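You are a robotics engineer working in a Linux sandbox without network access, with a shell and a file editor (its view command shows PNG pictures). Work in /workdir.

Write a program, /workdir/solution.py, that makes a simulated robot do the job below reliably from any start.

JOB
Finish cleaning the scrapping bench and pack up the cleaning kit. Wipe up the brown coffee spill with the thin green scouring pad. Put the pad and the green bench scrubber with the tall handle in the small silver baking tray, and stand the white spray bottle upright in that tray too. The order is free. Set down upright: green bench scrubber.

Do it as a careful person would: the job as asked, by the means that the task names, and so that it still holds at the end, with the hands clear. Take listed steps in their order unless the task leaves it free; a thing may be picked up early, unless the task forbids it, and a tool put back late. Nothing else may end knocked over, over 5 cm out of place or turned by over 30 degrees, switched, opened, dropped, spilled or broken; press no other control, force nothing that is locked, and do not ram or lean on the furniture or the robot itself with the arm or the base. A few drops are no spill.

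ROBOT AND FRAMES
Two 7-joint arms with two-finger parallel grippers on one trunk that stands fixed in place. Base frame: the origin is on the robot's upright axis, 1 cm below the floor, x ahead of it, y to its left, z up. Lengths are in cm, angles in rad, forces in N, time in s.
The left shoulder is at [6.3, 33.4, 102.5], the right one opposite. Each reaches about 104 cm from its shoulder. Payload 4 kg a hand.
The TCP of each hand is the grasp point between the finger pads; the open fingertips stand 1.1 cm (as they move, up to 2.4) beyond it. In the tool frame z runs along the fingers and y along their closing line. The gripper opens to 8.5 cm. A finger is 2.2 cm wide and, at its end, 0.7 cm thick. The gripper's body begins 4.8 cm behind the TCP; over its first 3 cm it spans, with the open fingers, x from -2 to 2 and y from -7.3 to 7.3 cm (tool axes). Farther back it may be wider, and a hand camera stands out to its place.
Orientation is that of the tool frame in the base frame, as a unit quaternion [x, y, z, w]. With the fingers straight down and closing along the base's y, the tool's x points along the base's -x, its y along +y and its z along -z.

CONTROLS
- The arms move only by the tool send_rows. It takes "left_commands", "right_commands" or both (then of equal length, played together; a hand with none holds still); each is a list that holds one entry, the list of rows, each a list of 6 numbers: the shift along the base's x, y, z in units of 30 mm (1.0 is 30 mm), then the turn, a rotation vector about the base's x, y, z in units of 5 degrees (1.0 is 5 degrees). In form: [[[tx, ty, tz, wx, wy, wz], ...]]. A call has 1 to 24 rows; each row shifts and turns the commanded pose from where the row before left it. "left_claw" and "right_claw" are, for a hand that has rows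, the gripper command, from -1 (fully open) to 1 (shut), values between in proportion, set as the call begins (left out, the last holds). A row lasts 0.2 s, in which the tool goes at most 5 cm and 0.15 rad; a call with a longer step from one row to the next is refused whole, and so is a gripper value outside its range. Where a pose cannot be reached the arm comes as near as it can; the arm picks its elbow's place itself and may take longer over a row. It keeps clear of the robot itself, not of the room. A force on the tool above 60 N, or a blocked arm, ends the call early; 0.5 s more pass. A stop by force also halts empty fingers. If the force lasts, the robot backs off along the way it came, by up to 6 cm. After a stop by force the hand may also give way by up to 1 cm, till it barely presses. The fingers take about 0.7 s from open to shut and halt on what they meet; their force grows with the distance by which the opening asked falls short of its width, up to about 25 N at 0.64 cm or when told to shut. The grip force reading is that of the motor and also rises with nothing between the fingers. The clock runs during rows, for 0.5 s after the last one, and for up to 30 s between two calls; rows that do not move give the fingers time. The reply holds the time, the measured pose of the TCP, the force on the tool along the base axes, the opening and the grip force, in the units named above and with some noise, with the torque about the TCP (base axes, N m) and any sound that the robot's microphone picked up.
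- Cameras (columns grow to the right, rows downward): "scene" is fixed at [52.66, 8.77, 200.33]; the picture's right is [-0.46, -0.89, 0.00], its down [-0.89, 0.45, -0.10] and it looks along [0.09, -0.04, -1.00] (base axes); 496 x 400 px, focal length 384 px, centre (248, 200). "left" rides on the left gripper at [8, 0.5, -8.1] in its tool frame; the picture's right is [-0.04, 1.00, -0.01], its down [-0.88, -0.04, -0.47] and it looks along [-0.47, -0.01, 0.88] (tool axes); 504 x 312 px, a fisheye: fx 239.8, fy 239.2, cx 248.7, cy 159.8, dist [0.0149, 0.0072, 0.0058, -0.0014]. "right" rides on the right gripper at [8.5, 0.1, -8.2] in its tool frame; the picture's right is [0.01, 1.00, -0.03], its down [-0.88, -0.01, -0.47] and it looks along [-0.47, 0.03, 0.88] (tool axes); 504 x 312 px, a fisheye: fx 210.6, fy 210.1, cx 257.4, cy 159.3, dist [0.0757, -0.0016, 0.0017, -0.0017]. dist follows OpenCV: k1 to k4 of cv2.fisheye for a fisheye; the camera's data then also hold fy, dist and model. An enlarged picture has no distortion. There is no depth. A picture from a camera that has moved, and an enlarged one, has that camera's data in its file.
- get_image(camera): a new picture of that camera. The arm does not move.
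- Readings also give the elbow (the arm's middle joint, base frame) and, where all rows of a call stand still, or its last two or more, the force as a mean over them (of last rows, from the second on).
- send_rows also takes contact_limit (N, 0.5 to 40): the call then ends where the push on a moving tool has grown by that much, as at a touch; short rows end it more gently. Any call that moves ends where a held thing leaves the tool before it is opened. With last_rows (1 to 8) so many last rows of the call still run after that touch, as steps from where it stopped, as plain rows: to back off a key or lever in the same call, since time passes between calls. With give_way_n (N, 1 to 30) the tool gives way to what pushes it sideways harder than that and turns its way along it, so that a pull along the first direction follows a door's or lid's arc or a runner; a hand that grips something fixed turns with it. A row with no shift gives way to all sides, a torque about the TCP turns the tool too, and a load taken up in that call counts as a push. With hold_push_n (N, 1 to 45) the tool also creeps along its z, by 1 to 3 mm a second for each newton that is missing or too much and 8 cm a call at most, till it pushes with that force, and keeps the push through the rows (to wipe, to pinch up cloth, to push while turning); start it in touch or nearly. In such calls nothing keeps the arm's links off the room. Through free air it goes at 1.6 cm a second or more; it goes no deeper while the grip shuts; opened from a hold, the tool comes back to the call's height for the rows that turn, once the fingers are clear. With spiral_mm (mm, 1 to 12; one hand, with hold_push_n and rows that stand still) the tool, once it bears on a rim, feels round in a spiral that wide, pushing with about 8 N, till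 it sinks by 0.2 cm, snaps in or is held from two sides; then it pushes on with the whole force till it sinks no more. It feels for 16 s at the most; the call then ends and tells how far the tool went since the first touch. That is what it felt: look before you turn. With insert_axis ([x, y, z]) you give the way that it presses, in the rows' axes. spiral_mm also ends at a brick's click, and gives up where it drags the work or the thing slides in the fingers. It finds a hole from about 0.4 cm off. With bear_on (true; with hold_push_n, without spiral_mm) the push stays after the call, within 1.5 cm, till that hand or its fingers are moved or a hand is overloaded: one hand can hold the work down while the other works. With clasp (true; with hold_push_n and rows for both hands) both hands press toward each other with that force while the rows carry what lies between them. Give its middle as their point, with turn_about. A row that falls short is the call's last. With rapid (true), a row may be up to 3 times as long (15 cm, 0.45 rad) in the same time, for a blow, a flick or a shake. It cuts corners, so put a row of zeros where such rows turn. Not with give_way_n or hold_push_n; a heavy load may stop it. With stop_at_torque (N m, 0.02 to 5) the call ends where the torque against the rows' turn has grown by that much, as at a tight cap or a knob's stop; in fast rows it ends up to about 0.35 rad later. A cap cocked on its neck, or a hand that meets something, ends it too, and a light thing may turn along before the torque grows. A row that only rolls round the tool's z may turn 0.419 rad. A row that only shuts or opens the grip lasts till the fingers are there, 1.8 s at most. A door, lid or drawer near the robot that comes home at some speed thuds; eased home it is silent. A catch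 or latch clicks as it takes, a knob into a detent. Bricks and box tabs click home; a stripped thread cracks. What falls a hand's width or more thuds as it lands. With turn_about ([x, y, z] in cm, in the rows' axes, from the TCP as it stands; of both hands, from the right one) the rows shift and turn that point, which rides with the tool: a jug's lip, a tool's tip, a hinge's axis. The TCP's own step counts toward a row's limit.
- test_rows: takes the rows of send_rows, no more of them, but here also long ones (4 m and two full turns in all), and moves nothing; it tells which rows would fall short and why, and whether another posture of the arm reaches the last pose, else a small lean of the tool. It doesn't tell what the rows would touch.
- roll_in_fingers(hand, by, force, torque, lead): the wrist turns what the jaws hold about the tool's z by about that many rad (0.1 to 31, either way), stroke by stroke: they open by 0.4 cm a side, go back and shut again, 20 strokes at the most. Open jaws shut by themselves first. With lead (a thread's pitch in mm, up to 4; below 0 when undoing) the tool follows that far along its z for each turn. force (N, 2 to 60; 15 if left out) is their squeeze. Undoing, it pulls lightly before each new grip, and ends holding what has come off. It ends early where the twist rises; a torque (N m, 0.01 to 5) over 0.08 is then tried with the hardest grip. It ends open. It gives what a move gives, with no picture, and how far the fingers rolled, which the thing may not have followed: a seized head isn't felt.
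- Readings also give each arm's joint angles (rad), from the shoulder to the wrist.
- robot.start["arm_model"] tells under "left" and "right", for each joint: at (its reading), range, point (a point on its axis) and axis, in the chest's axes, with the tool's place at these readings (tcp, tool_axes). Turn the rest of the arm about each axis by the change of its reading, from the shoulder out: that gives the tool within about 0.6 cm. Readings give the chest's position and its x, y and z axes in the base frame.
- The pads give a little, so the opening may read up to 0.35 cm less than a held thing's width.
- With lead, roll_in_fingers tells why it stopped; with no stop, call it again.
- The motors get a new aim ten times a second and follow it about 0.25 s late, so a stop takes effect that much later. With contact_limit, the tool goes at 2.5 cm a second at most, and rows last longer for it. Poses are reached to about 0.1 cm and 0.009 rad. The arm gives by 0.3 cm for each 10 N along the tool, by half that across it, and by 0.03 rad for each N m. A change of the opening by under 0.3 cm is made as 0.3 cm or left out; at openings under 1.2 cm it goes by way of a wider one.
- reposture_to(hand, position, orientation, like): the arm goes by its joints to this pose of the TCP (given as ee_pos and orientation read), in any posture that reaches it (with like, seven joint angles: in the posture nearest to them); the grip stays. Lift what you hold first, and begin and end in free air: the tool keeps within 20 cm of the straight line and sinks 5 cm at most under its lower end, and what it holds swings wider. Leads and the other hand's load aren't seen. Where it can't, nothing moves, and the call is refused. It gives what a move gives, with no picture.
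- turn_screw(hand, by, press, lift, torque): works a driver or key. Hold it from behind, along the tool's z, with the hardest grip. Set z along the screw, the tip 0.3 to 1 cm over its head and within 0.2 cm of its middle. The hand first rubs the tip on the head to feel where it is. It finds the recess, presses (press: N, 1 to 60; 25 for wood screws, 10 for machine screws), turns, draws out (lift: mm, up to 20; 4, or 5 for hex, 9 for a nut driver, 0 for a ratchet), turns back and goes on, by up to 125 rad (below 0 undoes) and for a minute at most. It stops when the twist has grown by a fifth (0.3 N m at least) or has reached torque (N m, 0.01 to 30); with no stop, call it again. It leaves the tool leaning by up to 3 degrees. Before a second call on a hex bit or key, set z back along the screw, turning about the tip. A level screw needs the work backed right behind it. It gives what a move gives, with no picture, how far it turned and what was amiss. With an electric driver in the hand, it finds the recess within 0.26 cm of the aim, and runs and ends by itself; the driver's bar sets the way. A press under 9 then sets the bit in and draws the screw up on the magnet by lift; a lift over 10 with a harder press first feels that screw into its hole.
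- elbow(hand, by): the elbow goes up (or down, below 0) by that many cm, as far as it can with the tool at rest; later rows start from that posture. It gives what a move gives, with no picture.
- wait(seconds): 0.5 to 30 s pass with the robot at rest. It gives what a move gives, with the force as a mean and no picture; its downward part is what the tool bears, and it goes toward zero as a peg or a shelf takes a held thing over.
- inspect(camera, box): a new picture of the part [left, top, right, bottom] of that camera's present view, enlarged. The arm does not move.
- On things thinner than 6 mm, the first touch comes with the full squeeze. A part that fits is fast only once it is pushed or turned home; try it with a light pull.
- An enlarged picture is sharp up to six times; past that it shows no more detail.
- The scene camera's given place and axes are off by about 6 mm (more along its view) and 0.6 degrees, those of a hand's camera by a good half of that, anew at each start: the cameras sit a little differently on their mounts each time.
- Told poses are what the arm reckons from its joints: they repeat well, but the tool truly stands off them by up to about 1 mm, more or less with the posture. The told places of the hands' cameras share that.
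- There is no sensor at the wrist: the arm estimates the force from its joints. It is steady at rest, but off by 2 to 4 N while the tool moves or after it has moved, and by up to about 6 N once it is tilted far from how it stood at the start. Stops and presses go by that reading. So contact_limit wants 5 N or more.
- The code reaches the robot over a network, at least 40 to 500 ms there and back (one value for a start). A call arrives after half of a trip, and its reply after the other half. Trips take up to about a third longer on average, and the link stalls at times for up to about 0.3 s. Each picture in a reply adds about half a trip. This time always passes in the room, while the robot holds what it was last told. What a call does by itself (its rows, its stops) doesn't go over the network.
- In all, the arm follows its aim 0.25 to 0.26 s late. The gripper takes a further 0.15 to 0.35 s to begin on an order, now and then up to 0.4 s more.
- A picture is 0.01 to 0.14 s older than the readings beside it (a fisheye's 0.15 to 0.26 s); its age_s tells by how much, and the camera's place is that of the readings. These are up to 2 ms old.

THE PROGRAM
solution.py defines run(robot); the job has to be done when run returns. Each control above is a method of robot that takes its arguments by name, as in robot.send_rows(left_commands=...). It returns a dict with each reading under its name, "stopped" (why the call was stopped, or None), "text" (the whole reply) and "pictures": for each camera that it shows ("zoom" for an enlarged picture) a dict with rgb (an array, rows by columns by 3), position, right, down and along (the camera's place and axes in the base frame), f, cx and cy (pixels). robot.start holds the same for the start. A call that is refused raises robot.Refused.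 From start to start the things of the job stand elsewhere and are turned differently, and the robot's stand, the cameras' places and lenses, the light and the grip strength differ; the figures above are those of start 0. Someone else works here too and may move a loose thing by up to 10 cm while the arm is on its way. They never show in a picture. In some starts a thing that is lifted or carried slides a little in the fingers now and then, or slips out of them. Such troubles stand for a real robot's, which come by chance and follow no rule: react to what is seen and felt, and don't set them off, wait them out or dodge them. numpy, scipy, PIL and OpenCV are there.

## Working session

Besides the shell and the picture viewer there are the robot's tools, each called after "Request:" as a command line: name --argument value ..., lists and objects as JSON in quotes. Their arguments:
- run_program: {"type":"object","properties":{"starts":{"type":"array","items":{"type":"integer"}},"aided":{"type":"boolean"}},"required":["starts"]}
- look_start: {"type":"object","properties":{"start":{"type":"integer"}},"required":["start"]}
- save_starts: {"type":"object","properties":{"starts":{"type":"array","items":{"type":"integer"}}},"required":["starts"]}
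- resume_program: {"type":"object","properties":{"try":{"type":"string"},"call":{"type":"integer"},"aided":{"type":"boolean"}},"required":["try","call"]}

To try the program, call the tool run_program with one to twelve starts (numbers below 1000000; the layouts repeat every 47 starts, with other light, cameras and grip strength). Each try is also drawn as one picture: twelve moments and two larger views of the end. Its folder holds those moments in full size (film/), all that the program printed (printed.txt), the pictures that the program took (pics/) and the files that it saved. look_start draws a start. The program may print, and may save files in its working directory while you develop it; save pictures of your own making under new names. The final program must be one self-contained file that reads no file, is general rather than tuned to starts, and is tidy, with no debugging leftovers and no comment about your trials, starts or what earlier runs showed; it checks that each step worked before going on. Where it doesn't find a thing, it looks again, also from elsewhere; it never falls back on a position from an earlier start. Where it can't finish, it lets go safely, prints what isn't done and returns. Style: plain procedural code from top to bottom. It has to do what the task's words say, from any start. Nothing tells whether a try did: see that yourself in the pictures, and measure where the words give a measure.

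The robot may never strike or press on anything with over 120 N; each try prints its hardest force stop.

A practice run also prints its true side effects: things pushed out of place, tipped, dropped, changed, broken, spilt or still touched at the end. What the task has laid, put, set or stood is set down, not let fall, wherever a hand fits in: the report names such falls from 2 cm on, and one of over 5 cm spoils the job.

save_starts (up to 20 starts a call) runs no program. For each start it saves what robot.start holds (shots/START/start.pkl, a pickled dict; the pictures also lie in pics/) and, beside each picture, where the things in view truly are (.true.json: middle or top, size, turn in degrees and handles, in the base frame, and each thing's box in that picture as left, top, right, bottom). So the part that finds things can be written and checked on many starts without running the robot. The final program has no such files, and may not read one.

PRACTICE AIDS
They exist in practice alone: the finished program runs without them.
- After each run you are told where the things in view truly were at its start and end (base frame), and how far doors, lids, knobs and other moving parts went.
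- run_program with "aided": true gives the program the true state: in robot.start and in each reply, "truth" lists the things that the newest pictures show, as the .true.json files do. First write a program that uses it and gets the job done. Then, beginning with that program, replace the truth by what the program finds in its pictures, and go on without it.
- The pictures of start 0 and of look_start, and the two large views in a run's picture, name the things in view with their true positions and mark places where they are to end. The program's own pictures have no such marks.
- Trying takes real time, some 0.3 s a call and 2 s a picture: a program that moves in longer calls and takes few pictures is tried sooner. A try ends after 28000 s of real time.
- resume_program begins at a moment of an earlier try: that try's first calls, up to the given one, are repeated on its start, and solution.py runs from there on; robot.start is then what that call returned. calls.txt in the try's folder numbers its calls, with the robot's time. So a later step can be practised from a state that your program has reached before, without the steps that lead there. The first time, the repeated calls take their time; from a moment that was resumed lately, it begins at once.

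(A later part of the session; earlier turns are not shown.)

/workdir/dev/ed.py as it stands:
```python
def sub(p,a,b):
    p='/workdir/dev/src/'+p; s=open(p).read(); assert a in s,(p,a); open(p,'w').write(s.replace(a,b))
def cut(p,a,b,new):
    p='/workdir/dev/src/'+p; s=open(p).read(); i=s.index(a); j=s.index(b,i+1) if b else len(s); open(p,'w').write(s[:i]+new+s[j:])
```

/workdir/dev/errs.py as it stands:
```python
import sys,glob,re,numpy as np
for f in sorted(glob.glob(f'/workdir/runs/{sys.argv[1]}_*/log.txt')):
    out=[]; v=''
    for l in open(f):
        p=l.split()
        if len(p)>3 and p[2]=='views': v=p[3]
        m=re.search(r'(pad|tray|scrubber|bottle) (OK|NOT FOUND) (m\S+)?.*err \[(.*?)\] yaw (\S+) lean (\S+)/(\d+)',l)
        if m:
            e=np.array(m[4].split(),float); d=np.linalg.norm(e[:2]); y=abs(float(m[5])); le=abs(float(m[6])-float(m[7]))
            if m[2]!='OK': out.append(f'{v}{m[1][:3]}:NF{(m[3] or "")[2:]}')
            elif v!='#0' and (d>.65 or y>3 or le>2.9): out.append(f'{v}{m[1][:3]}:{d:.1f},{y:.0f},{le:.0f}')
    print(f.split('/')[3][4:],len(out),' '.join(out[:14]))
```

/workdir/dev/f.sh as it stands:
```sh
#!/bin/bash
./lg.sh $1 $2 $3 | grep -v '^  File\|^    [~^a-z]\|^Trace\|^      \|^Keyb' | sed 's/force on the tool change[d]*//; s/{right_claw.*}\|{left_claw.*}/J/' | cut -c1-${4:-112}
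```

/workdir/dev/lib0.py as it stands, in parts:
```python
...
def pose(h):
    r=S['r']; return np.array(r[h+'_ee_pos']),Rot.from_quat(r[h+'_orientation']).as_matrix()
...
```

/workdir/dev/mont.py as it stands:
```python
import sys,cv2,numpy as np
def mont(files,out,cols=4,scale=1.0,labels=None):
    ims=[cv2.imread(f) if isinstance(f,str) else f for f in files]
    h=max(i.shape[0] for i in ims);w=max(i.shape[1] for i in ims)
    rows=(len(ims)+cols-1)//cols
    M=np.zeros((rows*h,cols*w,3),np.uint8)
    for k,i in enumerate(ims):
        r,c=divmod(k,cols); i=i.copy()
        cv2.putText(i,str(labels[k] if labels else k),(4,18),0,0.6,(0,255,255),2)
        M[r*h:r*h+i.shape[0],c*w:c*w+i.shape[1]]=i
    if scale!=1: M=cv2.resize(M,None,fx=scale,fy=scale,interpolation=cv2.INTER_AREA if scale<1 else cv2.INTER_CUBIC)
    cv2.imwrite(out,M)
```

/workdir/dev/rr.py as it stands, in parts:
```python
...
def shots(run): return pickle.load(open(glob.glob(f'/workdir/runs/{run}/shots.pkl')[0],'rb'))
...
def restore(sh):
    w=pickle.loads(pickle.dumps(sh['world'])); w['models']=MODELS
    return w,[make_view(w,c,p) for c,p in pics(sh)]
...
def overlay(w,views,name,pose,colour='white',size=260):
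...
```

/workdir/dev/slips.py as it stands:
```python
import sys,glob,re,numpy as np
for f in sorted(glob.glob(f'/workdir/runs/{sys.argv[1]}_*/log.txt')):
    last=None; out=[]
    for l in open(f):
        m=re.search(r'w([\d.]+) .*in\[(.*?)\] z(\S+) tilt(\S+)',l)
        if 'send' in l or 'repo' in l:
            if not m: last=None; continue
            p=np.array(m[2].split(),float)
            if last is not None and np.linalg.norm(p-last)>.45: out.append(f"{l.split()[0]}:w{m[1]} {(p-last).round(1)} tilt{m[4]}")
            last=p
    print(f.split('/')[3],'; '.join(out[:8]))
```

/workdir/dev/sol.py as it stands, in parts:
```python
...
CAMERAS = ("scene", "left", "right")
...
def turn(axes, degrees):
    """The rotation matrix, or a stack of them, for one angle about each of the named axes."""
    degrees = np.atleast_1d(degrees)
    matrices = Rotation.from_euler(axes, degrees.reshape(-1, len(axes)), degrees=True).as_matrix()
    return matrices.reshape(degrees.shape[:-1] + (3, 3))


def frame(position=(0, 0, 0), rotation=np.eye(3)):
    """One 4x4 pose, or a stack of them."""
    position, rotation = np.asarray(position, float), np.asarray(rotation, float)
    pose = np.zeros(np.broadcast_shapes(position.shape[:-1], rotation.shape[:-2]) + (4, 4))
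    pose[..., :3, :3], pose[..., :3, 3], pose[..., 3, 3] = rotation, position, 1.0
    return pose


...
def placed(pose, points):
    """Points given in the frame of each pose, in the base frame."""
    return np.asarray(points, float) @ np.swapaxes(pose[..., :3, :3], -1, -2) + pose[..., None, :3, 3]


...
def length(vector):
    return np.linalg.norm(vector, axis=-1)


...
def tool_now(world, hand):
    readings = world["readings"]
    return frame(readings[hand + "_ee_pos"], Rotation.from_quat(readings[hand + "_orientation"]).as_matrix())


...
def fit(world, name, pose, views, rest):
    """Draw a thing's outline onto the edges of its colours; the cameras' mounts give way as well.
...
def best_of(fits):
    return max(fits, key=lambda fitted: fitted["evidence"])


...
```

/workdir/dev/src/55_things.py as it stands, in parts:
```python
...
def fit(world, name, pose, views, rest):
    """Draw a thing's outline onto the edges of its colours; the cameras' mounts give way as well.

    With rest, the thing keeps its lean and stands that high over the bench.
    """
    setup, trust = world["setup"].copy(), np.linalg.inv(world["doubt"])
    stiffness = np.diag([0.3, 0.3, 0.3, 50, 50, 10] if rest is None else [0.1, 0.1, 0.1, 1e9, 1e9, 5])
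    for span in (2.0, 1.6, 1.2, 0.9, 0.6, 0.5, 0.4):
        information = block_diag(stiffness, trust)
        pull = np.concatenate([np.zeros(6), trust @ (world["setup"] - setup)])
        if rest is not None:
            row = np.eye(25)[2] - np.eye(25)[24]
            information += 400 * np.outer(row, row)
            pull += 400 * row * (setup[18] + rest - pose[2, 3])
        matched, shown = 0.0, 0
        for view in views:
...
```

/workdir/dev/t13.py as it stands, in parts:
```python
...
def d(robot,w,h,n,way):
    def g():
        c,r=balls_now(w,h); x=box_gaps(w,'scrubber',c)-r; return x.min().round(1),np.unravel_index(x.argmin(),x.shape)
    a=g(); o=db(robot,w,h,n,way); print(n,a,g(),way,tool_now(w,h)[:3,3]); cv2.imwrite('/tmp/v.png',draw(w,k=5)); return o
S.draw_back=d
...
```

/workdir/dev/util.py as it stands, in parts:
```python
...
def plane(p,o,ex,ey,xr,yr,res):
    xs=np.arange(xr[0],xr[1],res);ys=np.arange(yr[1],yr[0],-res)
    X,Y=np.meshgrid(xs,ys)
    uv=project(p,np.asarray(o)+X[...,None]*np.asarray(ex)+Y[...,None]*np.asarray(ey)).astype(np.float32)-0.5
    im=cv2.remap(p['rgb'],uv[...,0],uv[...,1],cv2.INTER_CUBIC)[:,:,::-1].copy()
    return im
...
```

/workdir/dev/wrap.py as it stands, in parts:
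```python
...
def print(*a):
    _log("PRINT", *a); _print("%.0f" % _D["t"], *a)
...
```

Request:
run_program --starts '[1,10,14,21,3,11,15,19,22,25,27,29]' --aided true

```text
start 1: the program ran to its end; ended at 465 s after 207 calls; force stops 0; side effects: none; picture: runs/019_start1/film.png
truly, at the start (base frame, cm): scouring pad middle [80.2, -16.8, 92.8], turned 96.0 degrees; baking tray middle [58.0, 39.5, 93.4], turned 124.0 degrees; bench scrubber middle [93.1, 15.0, 102.5], turned 38.0 degrees; sanitiser bottle middle [97.6, -5.2, 105.8], turned 79.0 degrees
truly, at the end (base frame, cm): scouring pad middle [57.7, 32.8, 93.2], turned 123.0 degrees; baking tray middle [58.0, 39.5, 93.4], turned 124.0 degrees; bench scrubber middle [53.0, 46.4, 102.9], turned 33.0 degrees; sanitiser bottle middle [66.3, 37.2, 106.2], turned 124.0 degrees; sanitiser bottle trigger middle [68.4, 34.1, 115.3], turned to -0.0 degrees (shut 0.0, open 20.0)
truly, parts that move: sanitiser bottle trigger turns from 0 (shut) to 20 (open) degrees: -0 at the start, -0 to -0 on the way, -0 at the end
462 Done: the spill is wiped up and the kit stands in the tray.
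t 462 cpu 61

start 10: the program ran to its end; ended at 404 s after 222 calls; force stops 0; side effects: none; picture: runs/019_start10/film.png
truly, at the start (base frame, cm): scouring pad middle [76.2, -22.0, 91.8], turned 13.0 degrees; baking tray middle [63.5, 27.1, 92.3], turned 25.0 degrees; bench scrubber middle [84.5, -1.7, 101.5], turned 97.0 degrees; sanitiser bottle middle [98.1, -31.4, 104.8], turned -58.0 degrees
truly, at the end (base frame, cm): scouring pad middle [66.6, 33.0, 92.2], turned 25.0 degrees; baking tray middle [63.5, 27.1, 92.3], turned 25.0 degrees; bench scrubber middle [55.8, 23.7, 101.9], turned 116.0 degrees; sanitiser bottle middle [71.9, 24.9, 105.2], turned -155.0 degrees; sanitiser bottle trigger middle [75.2, 26.5, 114.2], turned to -0.0 degrees (shut 0.0, open 20.0)
truly, parts that move: sanitiser bottle trigger turns from 0 (shut) to 20 (open) degrees: -0 at the start, -0 to -0 on the way, -0 at the end; rinse tap lever turns from 0 (shut) to 60 (open) degrees: -0 at the start, -0 to -0 on the way, -0 at the end; mug cupboard right door turns from 0 (shut) to 105 (open) degrees: 0 at the start, 0 to 0 on the way, 0 at the end
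403 Done: the spill is wiped up and the kit stands in the tray.
t 403 cpu 73

start 14: the program ran to its end; ended at 450 s after 188 calls; force stops 0; side effects: none; picture: runs/019_start14/film.png
truly, at the start (base frame, cm): scouring pad middle [85.4, -11.2, 93.4], turned 136.0 degrees; baking tray middle [59.6, 13.1, 93.9], turned -94.0 degrees; bench scrubber middle [86.1, -29.0, 103.1], turned 26.0 degrees; sanitiser bottle middle [89.7, 20.4, 106.4], turned 45.0 degrees
truly, at the end (base frame, cm): scouring pad middle [55.1, 7.8, 93.8], turned 86.0 degrees; baking tray middle [59.6, 13.1, 93.9], turned -94.0 degrees; bench scrubber middle [60.2, 21.4, 103.5], turned -5.0 degrees; sanitiser bottle middle [64.9, 6.1, 106.8], turned 86.0 degrees; sanitiser bottle trigger middle [64.6, 2.5, 115.8], turned to -0.0 degrees (shut 0.0, open 20.0)
truly, parts that move: sanitiser bottle trigger turns from 0 (shut) to 20 (open) degrees: -0 at the start, -0 to -0 on the way, -0 at the end; rinse tap lever turns from 0 (shut) to 60 (open) degrees: -0 at the start, -0 to -0 on the way, -0 at the end
447 Done: the spill is wiped up and the kit stands in the tray.
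t 447 cpu 56

start 21: the program ran to its end; ended at 422 s after 199 calls; force stops 0; side effects: none; picture: runs/019_start21/film.png
truly, at the start (base frame, cm): scouring pad middle [100.3, -4.4, 93.2], turned -86.0 degrees; baking tray middle [63.4, 12.8, 93.8], turned -160.0 degrees; bench scrubber middle [92.2, 15.9, 102.9], turned 56.0 degrees; sanitiser bottle middle [83.5, -21.5, 106.2], turned 120.0 degrees
truly, at the end (base frame, cm): scouring pad middle [67.7, 19.1, 93.6], turned 23.0 degrees; baking tray middle [63.6, 12.8, 93.8], turned -160.0 degrees; bench scrubber middle [56.3, 10.3, 103.3], turned 110.0 degrees; sanitiser bottle middle [71.9, 9.8, 106.6], turned -160.0 degrees; sanitiser bottle trigger middle [75.3, 11.0, 115.7], turned to -0.0 degrees (shut 0.0, open 20.0)
truly, parts that move: sanitiser bottle trigger turns from 0 (shut) to 20 (open) degrees: -0 at the start, -0 to -0 on the way, -0 at the end
420 Done: the spill is wiped up and the kit stands in the tray.
t 420 cpu 57

start 3: the program ran to its end; ended at 369 s after 208 calls; force stops 0; side effects: none; picture: runs/019_start3/film.png
truly, at the start (base frame, cm): scouring pad middle [49.1, -73.5, 92.1], turned -89.0 degrees; baking tray middle [63.8, -29.0, 92.6], turned 155.0 degrees; bench scrubber middle [93.1, -36.6, 101.8], turned -20.0 degrees; sanitiser bottle middle [59.6, -86.2, 105.1], turned -33.0 degrees
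truly, at the end (base frame, cm): scouring pad middle [70.8, -27.6, 92.4], turned -24.0 degrees; baking tray middle [63.8, -29.0, 92.6], turned 155.0 degrees; bench scrubber middle [56.7, -25.8, 102.2], turned 65.0 degrees; sanitiser bottle middle [66.9, -36.8, 105.5], turned -23.0 degrees; sanitiser bottle trigger middle [63.6, -35.3, 114.5], turned to -0.0 degrees (shut 0.0, open 20.0)
truly, parts that move: sanitiser bottle trigger turns from 0 (shut) to 20 (open) degrees: -0 at the start, -0 to -0 on the way, -0 at the end; cloth cupboard right door turns from 0 (shut) to 105 (open) degrees: 10 at the start, 10 to 10 on the way, 10 at the end; rinse tap lever turns from 0 (shut) to 60 (open) degrees: -0 at the start, -0 to -0 on the way, -0 at the end
368 Done: the spill is wiped up and the kit stands in the tray.
t 368 cpu 65

start 11: the program ran to its end; ended at 405 s after 210 calls; force stops 0; side effects: none; picture: runs/019_start11/film.png
truly, at the start (base frame, cm): scouring pad middle [91.1, -4.5, 93.0], turned 168.0 degrees; baking tray middle [64.2, 14.6, 93.6], turned 3.0 degrees; bench scrubber middle [88.2, 16.8, 102.7], turned -82.0 degrees; sanitiser bottle middle [80.2, -15.6, 106.1], turned 16.0 degrees; sanitiser bottle trigger middle [76.6, -16.6, 115.1], turned to -0.0 degrees (shut 0.0, open 20.0)
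truly, at the end (base frame, cm): scouring pad middle [69.4, 19.0, 93.4], turned -177.0 degrees; baking tray middle [64.2, 14.6, 93.6], turned 3.0 degrees; bench scrubber middle [55.9, 14.2, 103.1], turned -87.0 degrees; sanitiser bottle middle [70.8, 9.3, 106.5], turned 3.0 degrees; sanitiser bottle trigger middle [67.2, 9.1, 115.5], turned to -0.0 degrees (shut 0.0, open 20.0)
truly, parts that move: sanitiser bottle trigger turns from 0 (shut) to 20 (open) degrees: -0 at the start, -0 to -0 on the way, -0 at the end; mug cupboard left door turns from 0 (shut) to 105 (open) degrees: 0 at the start, 0 to 0 on the way, 0 at the end; rinse tap lever turns from 0 (shut) to 60 (open) degrees: -0 at the start, -0 to -0 on the way, -0 at the end
404 Done: the spill is wiped up and the kit stands in the tray.
t 404 cpu 61

start 15: the program ran to its end; ended at 490 s after 255 calls; force stops 0; side effects: none; picture: runs/019_start15/film.png
truly, at the start (base frame, cm): scouring pad middle [48.0, -72.2, 91.5], turned -151.0 degrees; baking tray middle [64.2, -29.6, 92.1], turned -88.0 degrees; bench scrubber middle [67.9, -57.6, 101.2], turned -106.0 degrees; sanitiser bottle middle [68.2, -75.7, 104.6], turned -148.0 degrees
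truly, at the end (base frame, cm): scouring pad middle [60.2, -36.0, 91.9], turned 91.0 degrees; baking tray middle [64.2, -29.6, 92.1], turned -88.0 degrees; bench scrubber middle [63.9, -21.9, 101.6], turned -179.0 degrees; sanitiser bottle middle [69.7, -35.8, 105.0], turned -88.0 degrees
truly, parts that move: sanitiser bottle trigger turns from 0 (shut) to 20 (open) degrees: -0 at the start, -0 to -0 on the way, -0 at the end
290 Trouble: there is no way to carry the scrubber
290 Trouble: there is no way to carry the scrubber
489 Done: the spill is wiped up and the kit stands in the tray.
t 489 cpu 82

start 19: the program ran to its end; ended at 354 s after 193 calls; force stops 0; side effects: none; picture: runs/019_start19/film.png
truly, at the start (base frame, cm): scouring pad middle [91.2, -21.5, 91.8], turned 15.0 degrees; baking tray middle [58.5, 25.7, 92.4], turned -141.0 degrees; bench scrubber middle [85.2, 14.9, 101.5], turned -86.0 degrees; sanitiser bottle middle [85.4, -35.4, 104.8], turned 121.0 degrees
truly, at the end (base frame, cm): scouring pad middle [60.1, 32.7, 92.2], turned 40.0 degrees; baking tray middle [58.5, 25.7, 92.4], turned -141.0 degrees; bench scrubber middle [52.5, 20.8, 101.9], turned -50.0 degrees; sanitiser bottle middle [67.0, 25.7, 105.2], turned -140.0 degrees; sanitiser bottle trigger middle [69.8, 28.0, 114.3], turned to -0.0 degrees (shut 0.0, open 20.0)
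truly, parts that move: sanitiser bottle trigger turns from 0 (shut) to 20 (open) degrees: -0 at the start, -0 to -0 on the way, -0 at the end; rinse tap lever turns from 0 (shut) to 60 (open) degrees: -0 at the start, -0 to -0 on the way, -0 at the end
353 Done: the spill is wiped up and the kit stands in the tray.
t 353 cpu 58

start 22: the program ran to its end; ended at 376 s after 204 calls; force stops 0; side effects: none; picture: runs/019_start22/film.png
truly, at the start (base frame, cm): scouring pad middle [77.8, -23.1, 92.2], turned -112.0 degrees; baking tray middle [64.7, 22.5, 92.8], turned -99.0 degrees; bench scrubber middle [97.5, -6.8, 101.9], turned -127.0 degrees; sanitiser bottle middle [86.6, 25.3, 105.3], turned -83.0 degrees
truly, at the end (base frame, cm): scouring pad middle [60.9, 29.6, 92.6], turned 82.0 degrees; baking tray middle [64.7, 22.5, 92.8], turned -99.0 degrees; bench scrubber middle [63.3, 14.9, 102.3], turned -9.0 degrees; sanitiser bottle middle [71.4, 28.1, 105.7], turned -99.0 degrees; sanitiser bottle trigger middle [72.0, 31.7, 114.7], turned to -0.0 degrees (shut 0.0, open 20.0)
truly, parts that move: sanitiser bottle trigger turns from 0 (shut) to 20 (open) degrees: -0 at the start, -0 to -0 on the way, -0 at the end
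376 Done: the spill is wiped up and the kit stands in the tray.
t 376 cpu 60

start 25: the program ran to its end; ended at 374 s after 215 calls; force stops 0; side effects: none; picture: runs/019_start25/film.png
truly, at the start (base frame, cm): scouring pad middle [91.0, 3.4, 91.5], turned -91.0 degrees; baking tray middle [62.5, 28.1, 92.1], turned -5.0 degrees; bench scrubber middle [90.3, 42.6, 101.2], turned -131.0 degrees; sanitiser bottle middle [86.2, -12.0, 104.6], turned -34.0 degrees
truly, at the end (base frame, cm): scouring pad middle [67.5, 23.4, 91.9], turned 174.0 degrees; baking tray middle [62.5, 28.1, 92.1], turned -5.0 degrees; bench scrubber middle [66.4, 33.4, 101.6], turned 175.0 degrees; sanitiser bottle middle [52.7, 26.2, 105.0], turned 86.0 degrees; sanitiser bottle trigger middle [52.5, 22.5, 114.0], turned to -0.0 degrees (shut 0.0, open 20.0)
truly, parts that move: sanitiser bottle trigger turns from 0 (shut) to 20 (open) degrees: -0 at the start, -0 to -0 on the way, -0 at the end
373 Done: the spill is wiped up and the kit stands in the tray.
t 373 cpu 65

start 27: the program ran to its end; ended at 428 s after 201 calls; force stops 0; side effects: none; picture: runs/019_start27/film.png
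truly, at the start (base frame, cm): scouring pad middle [86.1, -18.9, 92.0], turned 74.0 degrees; baking tray middle [63.2, 24.0, 92.5], turned 72.0 degrees; bench scrubber middle [89.3, 26.9, 101.7], turned -29.0 degrees; sanitiser bottle middle [88.5, 0.5, 105.0], turned -84.0 degrees
truly, at the end (base frame, cm): scouring pad middle [60.4, 31.0, 92.4], turned -104.0 degrees; baking tray middle [63.2, 24.0, 92.5], turned 72.0 degrees; bench scrubber middle [60.4, 16.0, 102.1], turned -19.0 degrees; sanitiser bottle middle [70.6, 28.2, 105.4], turned -109.0 degrees; sanitiser bottle trigger middle [71.8, 31.7, 114.5], turned to -0.0 degrees (shut 0.0, open 20.0); mug middle [86.5, -20.9, 151.2], turned -159.0 degrees
truly, parts that move: sanitiser bottle trigger turns from 0 (shut) to 20 (open) degrees: -0 at the start, -0 to -0 on the way, -0 at the end
426 Done: the spill is wiped up and the kit stands in the tray.
t 426 cpu 59

start 29: the program ran to its end; ended at 374 s after 182 calls; force stops 0; side effects: none; picture: runs/019_start29/film.png
truly, at the start (base frame, cm): scouring pad middle [74.2, -11.9, 93.4], turned 144.0 degrees; baking tray middle [58.6, 21.6, 93.9], turned -136.0 degrees; bench scrubber middle [85.6, 17.7, 103.1], turned 179.0 degrees; sanitiser bottle middle [92.6, -8.3, 106.4], turned 98.0 degrees
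truly, at the end (base frame, cm): scouring pad middle [59.9, 28.5, 93.8], turned -136.0 degrees; baking tray middle [58.6, 21.6, 93.9], turned -136.0 degrees; bench scrubber middle [53.0, 16.3, 103.5], turned 134.0 degrees; sanitiser bottle middle [67.2, 21.8, 106.8], turned 44.0 degrees; sanitiser bottle trigger middle [64.6, 19.2, 115.9], turned to -0.0 degrees (shut 0.0, open 20.0); mug middle [83.9, -30.6, 152.6], turned -161.0 degrees
truly, parts that move: sanitiser bottle trigger turns from 0 (shut) to 20 (open) degrees: -0 at the start, -0 to -0 on the way, -0 at the end
372 Done: the spill is wiped up and the kit stands in the tray.
t 372 cpu 56
```

```bash
cd /workdir/dev && python slips.py 019; for d in ../runs/019_*; do echo $(basename $d) $(grep MOVED $d/log.txt | awk '{print $1,$4,$5,$6,$7}' | tr '\n' ';' | cut -c1-200) NF $(grep -c "NOT FOUND" $d/log.txt); done; n=$(grep -m1 "no way to" ../runs/019_start15/log.txt | awk '{print $1}'); ./f.sh 019_start15 $((n-22)) $((n+16)) 130; ls ../runs/019_start15/film
```

```text
019_start1 
019_start10 111:w2.76 [-0.4  0.   1.5] tilt2
019_start11 
019_start14 
019_start15 131:w2.16 [-1.   0.1  0.6] tilt9
019_start19 166:w2.15 [0.1 0.4 0.5] tilt0
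019_start21 
019_start22 
019_start25 
019_start27 99:w0.48 [-0.5  0.   0.2] tilt50
019_start29 
019_start3 94:w0.45 [ 0.  -0.1  0.5] tilt50; 136:w3.00 [-1.3  0.3 -0.5] tilt6
019_start1 102 pad [-1.7 2.5 -4.8];103 pad [0.0 0.0 -0.8]; NF 2
019_start10 82 pad [-2.6 -1.2 -4.6];83 pad [-0.1 0.0 -1.0]; NF 2
019_start11 112 pad [-3.0 -0.2 -4.6];113 pad [-0.2 0.0 -1.1]; NF 1
019_start14 89 pad [0.2 2.8 -4.8];90 pad [0.0 0.1 -0.7]; NF 0
019_start15 100 pad [-0.1 2.6 -5.5]; NF 1
019_start19 87 pad [-2.3 -1.7 -4.8];88 pad [0.0 -0.1 -0.8]; NF 1
019_start21 102 pad [-2.7 -0.9 -4.9];103 pad [0.1 0.0 -0.6]; NF 1
019_start22 104 pad [-0.3 0.3 -0.2];105 pad [-0.3 -2.8 -5.5]; NF 1
019_start25 108 pad [-2.9 0.4 -4.6];109 pad [-0.1 0.0 -1.1]; NF 1
019_start27 59 pad [4.8 -6.2 0.0];60 pad [0.8 -1.1 0.0];108 pad [-0.8 -2.7 -4.9];109 pad [0.0 -0.1 -0.6]; NF 1
019_start29 78 pad [-2.1 -2.0 -4.9];79 pad [0.0 -0.1 -0.7]; NF 1
019_start3 101 pad [-2.7 1.3 -4.8];102 pad [0.0 -0.1 -0.6]; NF 2
112 repo r 58 -61 110 
    #19 scrubber m0.69 [67.7 -57.6 -105.9] err [-0.2 0.0 0.1] yaw 0.1 
116 send r 8 [64.1 -56.7 106.8] F[-1 -2 2] w6.00 {cl: 12}
    #20 scrubber m0.69 [67.8 -57.6 -105.8] err [-0.1 0.0 0.1] yaw 0.2 
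119 send r 5 [68.1 -54.2 105.2] F[0 -2 1] w6.00 {cl: 12}
    #21 scrubber m0.69 [67.8 -57.5 -105.5] err [-0.1 0.1 0.1] yaw 0.5 
122 send r 1 [68.0 -54.2 105.2] F[-0 -2 0] w2.16 J
123 send r 7 [68.0 -54.1 109.6] F[-1 -2 -1] w2.16 in[-5.0 1.5 -0.5] z14.5 tilt0
123 set_down
    #22 scrubber m0.63 [67.7 -57.5 -105.1] err [-0.0 -0.0 0.1] yaw 0.9 lean 0.3/0
127 send r 11 [86.8 -48.4 109.6] F[0 -1 -2] w2.16 in[-5.3 1.5 -0.2] z14.2 tilt4
    #23 scrubber m0.62 [86.6 -51.4 -118.9] err [-0.2 -0.0 0.1] yaw 0.1 lean 4.2/4
131 send r 11 [92.2 -30.6 109.8] F[1 0 -3] w2.16 in[-6.3 1.6 0.4] z13.4 tilt9
    #24 scrubber m0.63 [92.0 -33.6 -123.9] err [-0.2 0.1 0.2] yaw 0.1 lean 7.9/9
134 PRINT Trouble: there is no way to carry the scrubber
134 set_down
    #25 scrubber m0.62 [92.0 -33.6 -124.1] err [-0.2 -0.0 0.2] yaw -0.1 lean 7.9/9
137 PRINT Trouble: there is no way to carry the scrubber
137 set_down
    #26 scrubber m0.62 [91.9 -33.6 -124.1] err [-0.2 -0.0 0.2] yaw -0.1 lean 7.9/9
141 send r 9 [81.9 -38.9 110.5] F[-1 2 -2] w2.16 in[-6.4 1.6 0.5] z14.4 tilt0
    #27 scrubber m0.63 [78.9 -42.2 -136.5] err [-0.1 0.0 0.1] yaw 0.5 lean 0.3/0
145 send r 10 [68.8 -49.2 110.5] F[-2 -0 -1] w2.16 in[-6.4 1.5 0.4] z14.4 tilt1
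    #28 scrubber m0.60 [65.2 -51.2 -152.4] err [-0.2 0.0 0.2] yaw 1.6 lean 0.7/1
149 send r 11 [55.8 -59.5 110.4] F[-2 2 -2] w2.16 in[-6.4 1.5 0.4] z14.3 tilt1
00_0s.png
01_46s.png
02_97s.png
03_138s.png
04_234s.png
05_291s.png
06_326s.png
07_358s.png
08_397s.png
09_440s.png
10_474s.png
11_490s.png
```

View /workdir/runs/019_start15/film.png

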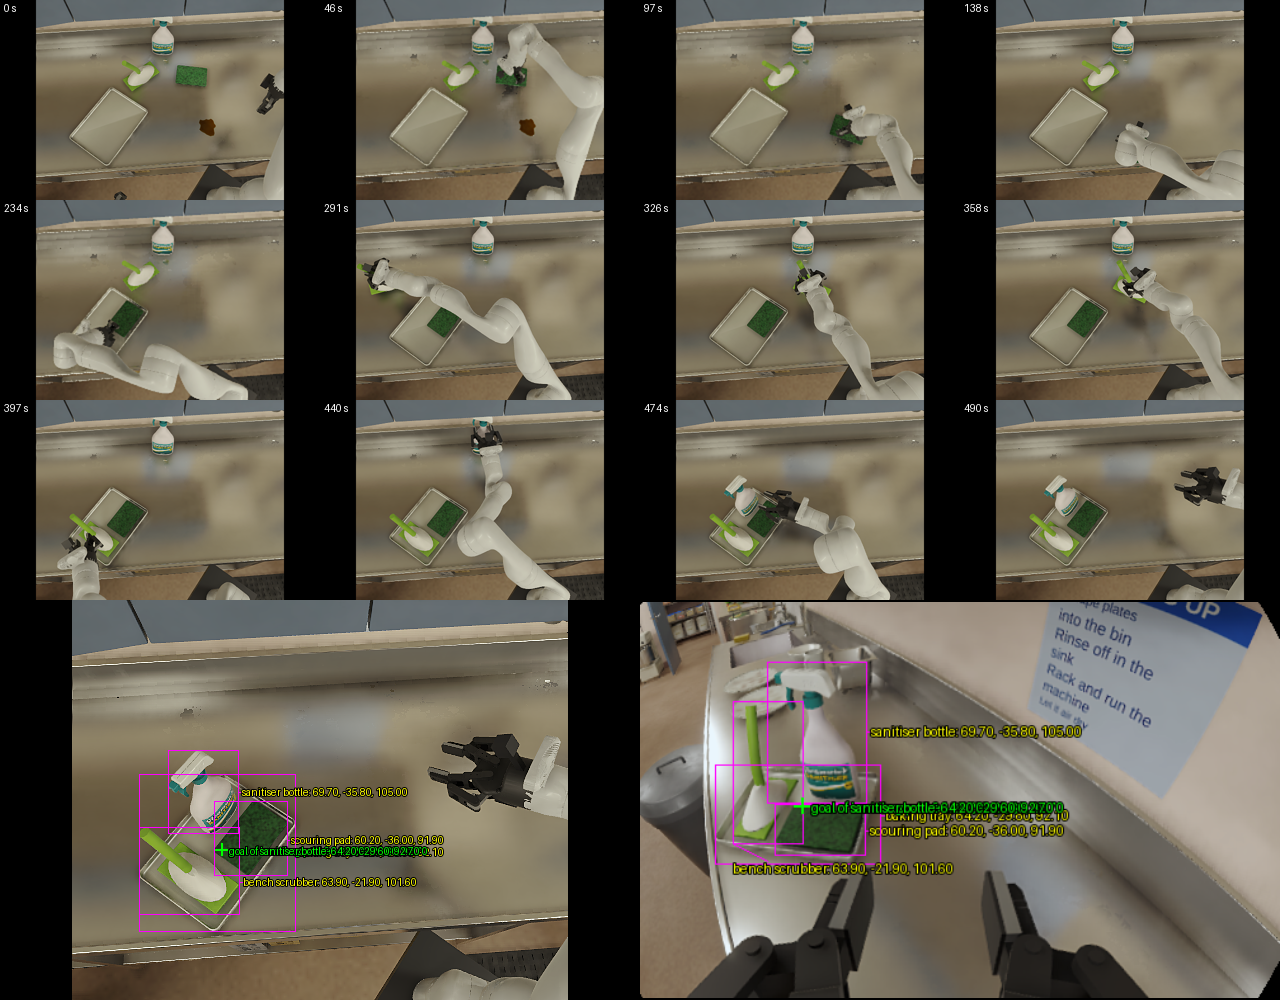

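```bash
cd /workdir/dev && grep -h "NOT FOUND" ../runs/019_*/log.txt | awk '{print $3}' | sort | uniq -c; python errs.py 019 | tail -14 | cut -c1-200; cat > ends.py <<'E'
"""ends.py batch: first and last scene picture of each run, with the spill's place enlarged."""
import sys,glob,cv2,numpy as np
from scipy import ndimage
tiles=[]
for d in sorted(glob.glob(f'/workdir/runs/{sys.argv[1]}_*'),key=lambda s:int(s.split('start')[1])):
    f=sorted(glob.glob(d+'/film/*.png')); a,b=cv2.imread(f[0]),cv2.imread(f[-1])
    h=cv2.cvtColor(a,cv2.COLOR_BGR2HSV).astype(int); m=(h[...,0]>4)&(h[...,0]<22)&(h[...,1]>175)&(h[...,2]>25)
    l,n=ndimage.label(ndimage.binary_opening(m,iterations=1)); k=np.argmax(ndimage.sum(m,l,np.arange(1,n+1)))+1 if n else 0; y,x=map(int,ndimage.center_of_mass(l==k))
    crop=lambda im:cv2.resize(cv2.getRectSubPix(im,(64,64),(x,y)),(120,120),interpolation=cv2.INTER_CUBIC)
    t=np.hstack([cv2.resize(b,(298,240),interpolation=cv2.INTER_AREA),np.vstack([crop(a),crop(b)])]); cv2.putText(t,d.split('start')[1],(3,16),0,.55,(0,255,255),2); tiles.append(t)
tiles+=[tiles[0]*0]*(-len(tiles)%3)
cv2.imwrite('/tmp/v.png',np.vstack([np.hstack(tiles[i:i+3]) for i in range(0,len(tiles),3)]))
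E
python ends.py 019
```

```text
     14 pad
start1 2 #17pad:NF.49 #18pad:NF.29
start10 2 #12pad:NF.47 #13pad:NF.41
start11 1 #19pad:NF.26
start14 0 
start15 1 #17pad:NF.23
start19 3 #14pad:NF.25 #19bot:0.7,0,5 #20bot:0.8,1,3
start21 2 #17pad:NF.18 #22bot:0.3,1,3
start22 3 #1bot:0.7,0,0 #4bot:0.7,1,0 #18pad:NF.22
start25 2 #1scr:0.7,1,0 #18pad:NF.35
start27 1 #19pad:NF.21
start29 1 #13pad:NF.43
start3 2 #17pad:NF.43 #18pad:NF.25
```

View /tmp/v.png

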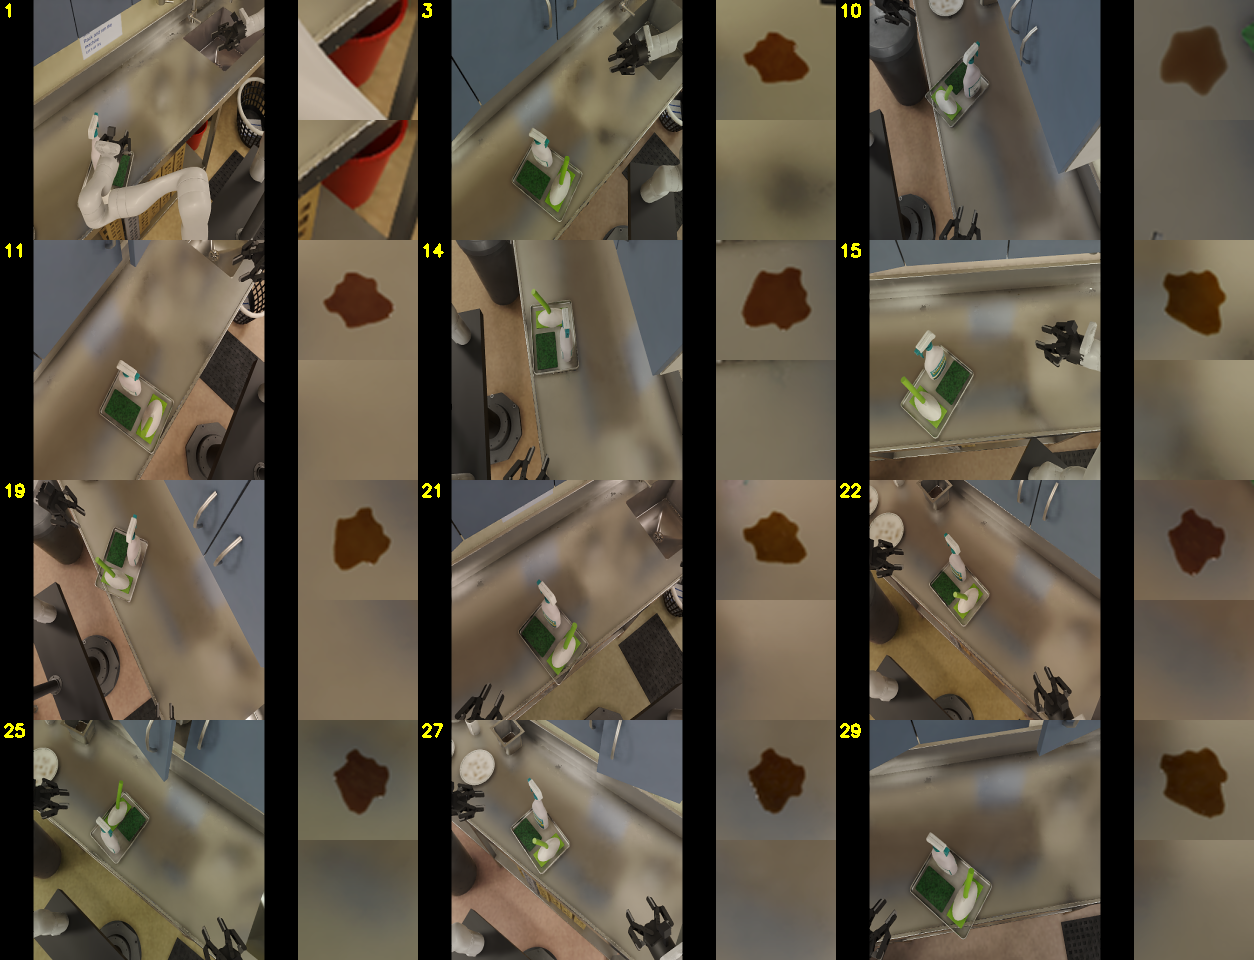

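```bash
cd /workdir/dev && ls ../runs/019_start1/film ../runs/019_start1 | tr '\n' ' '; ls ../runs/019_start1/pics | tail -4; cat > t12.py <<'E'
from rr import *
rows=[]
for run,k in (('019_start1',17),('019_start1',18),('019_start21',17),('019_start27',19),('019_start3',18)):
    s=shots(run)[k]; w,v=restore(s); l=w['load']; p=tool_now(w,l['hand'])@np.linalg.inv(l['grip']); f=fit(w,'pad',p,v,None)
    print(run,k,'m%.2f e%.0f'%(f['match'],f['evidence']),placed(p,[(0,0,.45)])[0]-s['truth']['pad']['centre'],placed(f['pose'],[(0,0,.45)])[0]-s['truth']['pad']['centre'])
    rows.append(overlay(w,v,'pad',p,'green',200))
cv2.imwrite('/tmp/v.png',np.vstack(rows))
E
python t12.py
```

```text
../runs/019_start1: calls.txt film film.png log.txt pics printed.txt shots.pkl solution.py  ../runs/019_start1/film: 00_0s.png 01_45s.png 02_71s.png 03_112s.png 04_160s.png 05_208s.png 06_280s.png 07_315s.png 08_359s.png 09_409s.png 10_430s.png 11_465s.png 229_left.json
229_left.png
230_right.json
230_right.png
019_start1 17 m0.49 e30 [-0.04 -0.21 -0.08] [ 0.2  -0.52 -0.42]
019_start1 18 m0.29 e2 [-0.   -0.01 -0.03] [ 0.06  0.03 -0.04]
019_start21 17 m0.18 e-20 [-0.28 -0.32  0.09] [ 0.37  0.24 -1.1 ]
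019_start27 19 m0.21 e-10 [ 0.55 -0.32 -0.09] [-0.03  0.16 -0.13]
019_start3 18 m0.25 e-4 [-0.36  0.02  0.26] [-0.18  0.31 -0.08]
```

View /tmp/v.png

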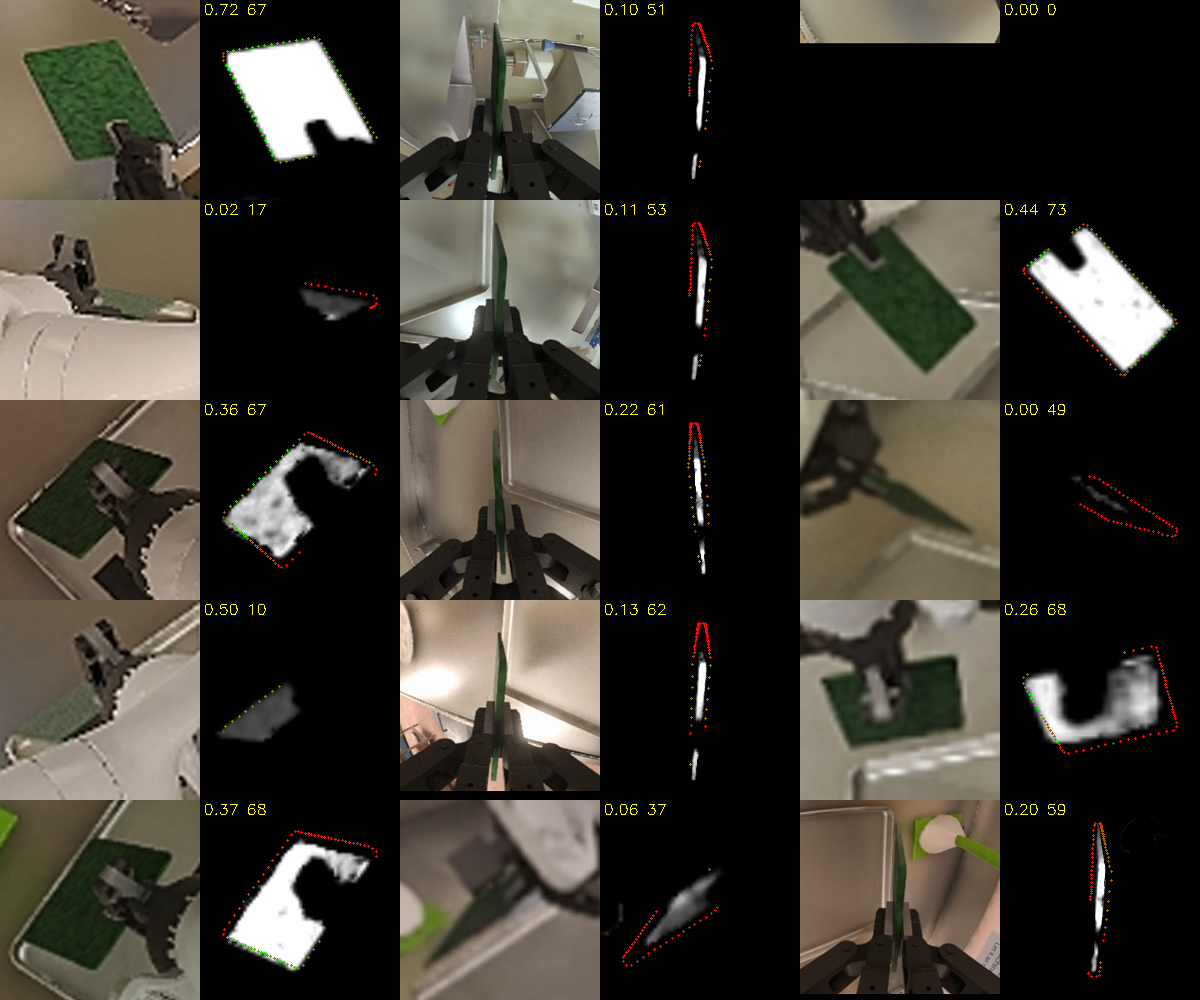

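```bash
cd /workdir/dev && python - <<'E'
from ed import *
sub('55_things.py','''    With rest, the thing keeps its lean and stands that high over the bench.
''','''    With rest, the thing keeps its lean and stands that high over the bench. A pinched pad keeps to its plane.
''')
sub('55_things.py','''    for span in (2.0,''','''    if name == world["load"].get("name") == "pad":
        axes = block_diag(pose[:3, :3], pose[:3, :3])
        stiffness = axes @ np.diag([0.3, 0.3, 1e5, 1e7, 1e7, 10]) @ axes.T
    for span in (2.0,''')
E
cat > t14.py <<'E'
from rr import *
g=np.random.default_rng(0)
for d in sorted(glob.glob('../runs/019_*')+glob.glob('../runs/015_start2*')):
    run=d.split('/')[-1]; out=[]
    for k,s in enumerate(shots(run)):
        if s['world']['load'].get('name')!='pad': continue
        w,v=restore(s); l=w['load']; T=tool_now(w,l['hand']); p=T@np.linalg.inv(l['grip']); v=[x for x in v if CAMERAS[x['camera']]!=l['hand']]; t=s['truth']['pad']
        e=lambda q:length(placed(q,[(0,0,.45)])[0]-t['centre'])
        f=fit(w,'pad',p,v,None)
        q=T@frame((g.uniform(-1.5,1.5),0,g.uniform(-1.5,1.5)),turn('y',g.uniform(-35,35)))@np.linalg.inv(l['grip'])
        G=T@frame(rotation=turn('y',np.array([-36,-18,0,18,36.])[:,None]))@np.linalg.inv(T)@q
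        f2=best_of([fit(w,'pad',x,v,None) for x in G])
        out.append('%.1f>%.1f m%.2f e%.0f (%.1f m%.2f)'%(e(p),e(f['pose']),f['match'],f['evidence'],e(f2['pose']),f2['match']))
    print(run[2:],' | '.join(out))
E
python t14.py
```

```text
5_start21 
5_start24 0.3>0.2 m0.70 e50 (0.2 m0.70) | 0.2>0.4 m0.25 e-3 (0.5 m0.26)
5_start26 0.2>0.1 m0.73 e71 (0.1 m0.73) | 0.1>0.2 m0.60 e52 (0.2 m0.60)
5_start28 0.2>0.1 m0.66 e47 (0.1 m0.66) | 0.5>0.3 m0.16 e-14 (0.3 m0.16)
9_start1 0.2>0.2 m0.59 e29 (0.2 m0.59) | 0.0>0.3 m0.29 e3 (0.3 m0.31)
9_start10 0.2>0.1 m0.64 e32 (0.1 m0.67) | 0.2>1.7 m0.28 e3 (1.7 m0.28)
9_start11 0.2>0.2 m0.64 e43 (0.2 m0.65) | 0.1>0.5 m0.24 e-4 (0.5 m0.25)
9_start14 0.2>0.1 m0.77 e80 (0.1 m0.77) | 0.1>0.2 m0.77 e80 (0.2 m0.77)
9_start15 0.1>0.1 m0.57 e47 (0.1 m0.58) | 0.4>0.0 m0.28 e2 (0.1 m0.28)
9_start19 0.1>0.1 m0.75 e60 (0.1 m0.75) | 0.1>1.0 m0.25 e-1 (0.9 m0.27)
9_start21 0.2>0.1 m0.59 e46 (0.1 m0.59) | 0.4>0.5 m0.14 e-18 (0.6 m0.13)
9_start22 0.2>0.3 m0.68 e39 (0.3 m0.68) | 0.3>0.4 m0.17 e-9 (3.5 m0.26)
9_start25 0.1>0.1 m0.60 e52 (0.1 m0.60) | 0.3>0.3 m0.24 e-3 (0.3 m0.26)
9_start27 0.1>0.2 m0.75 e52 (0.2 m0.75) | 0.6>0.9 m0.24 e-1 (1.2 m0.25)
9_start29 0.2>0.2 m0.74 e49 (0.2 m0.75) | 0.2>0.8 m0.43 e23 (0.8 m0.44)
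9_start3 0.1>0.1 m0.50 e35 (0.1 m0.50) | 0.4>0.9 m0.19 e-9 (0.8 m0.19)
```

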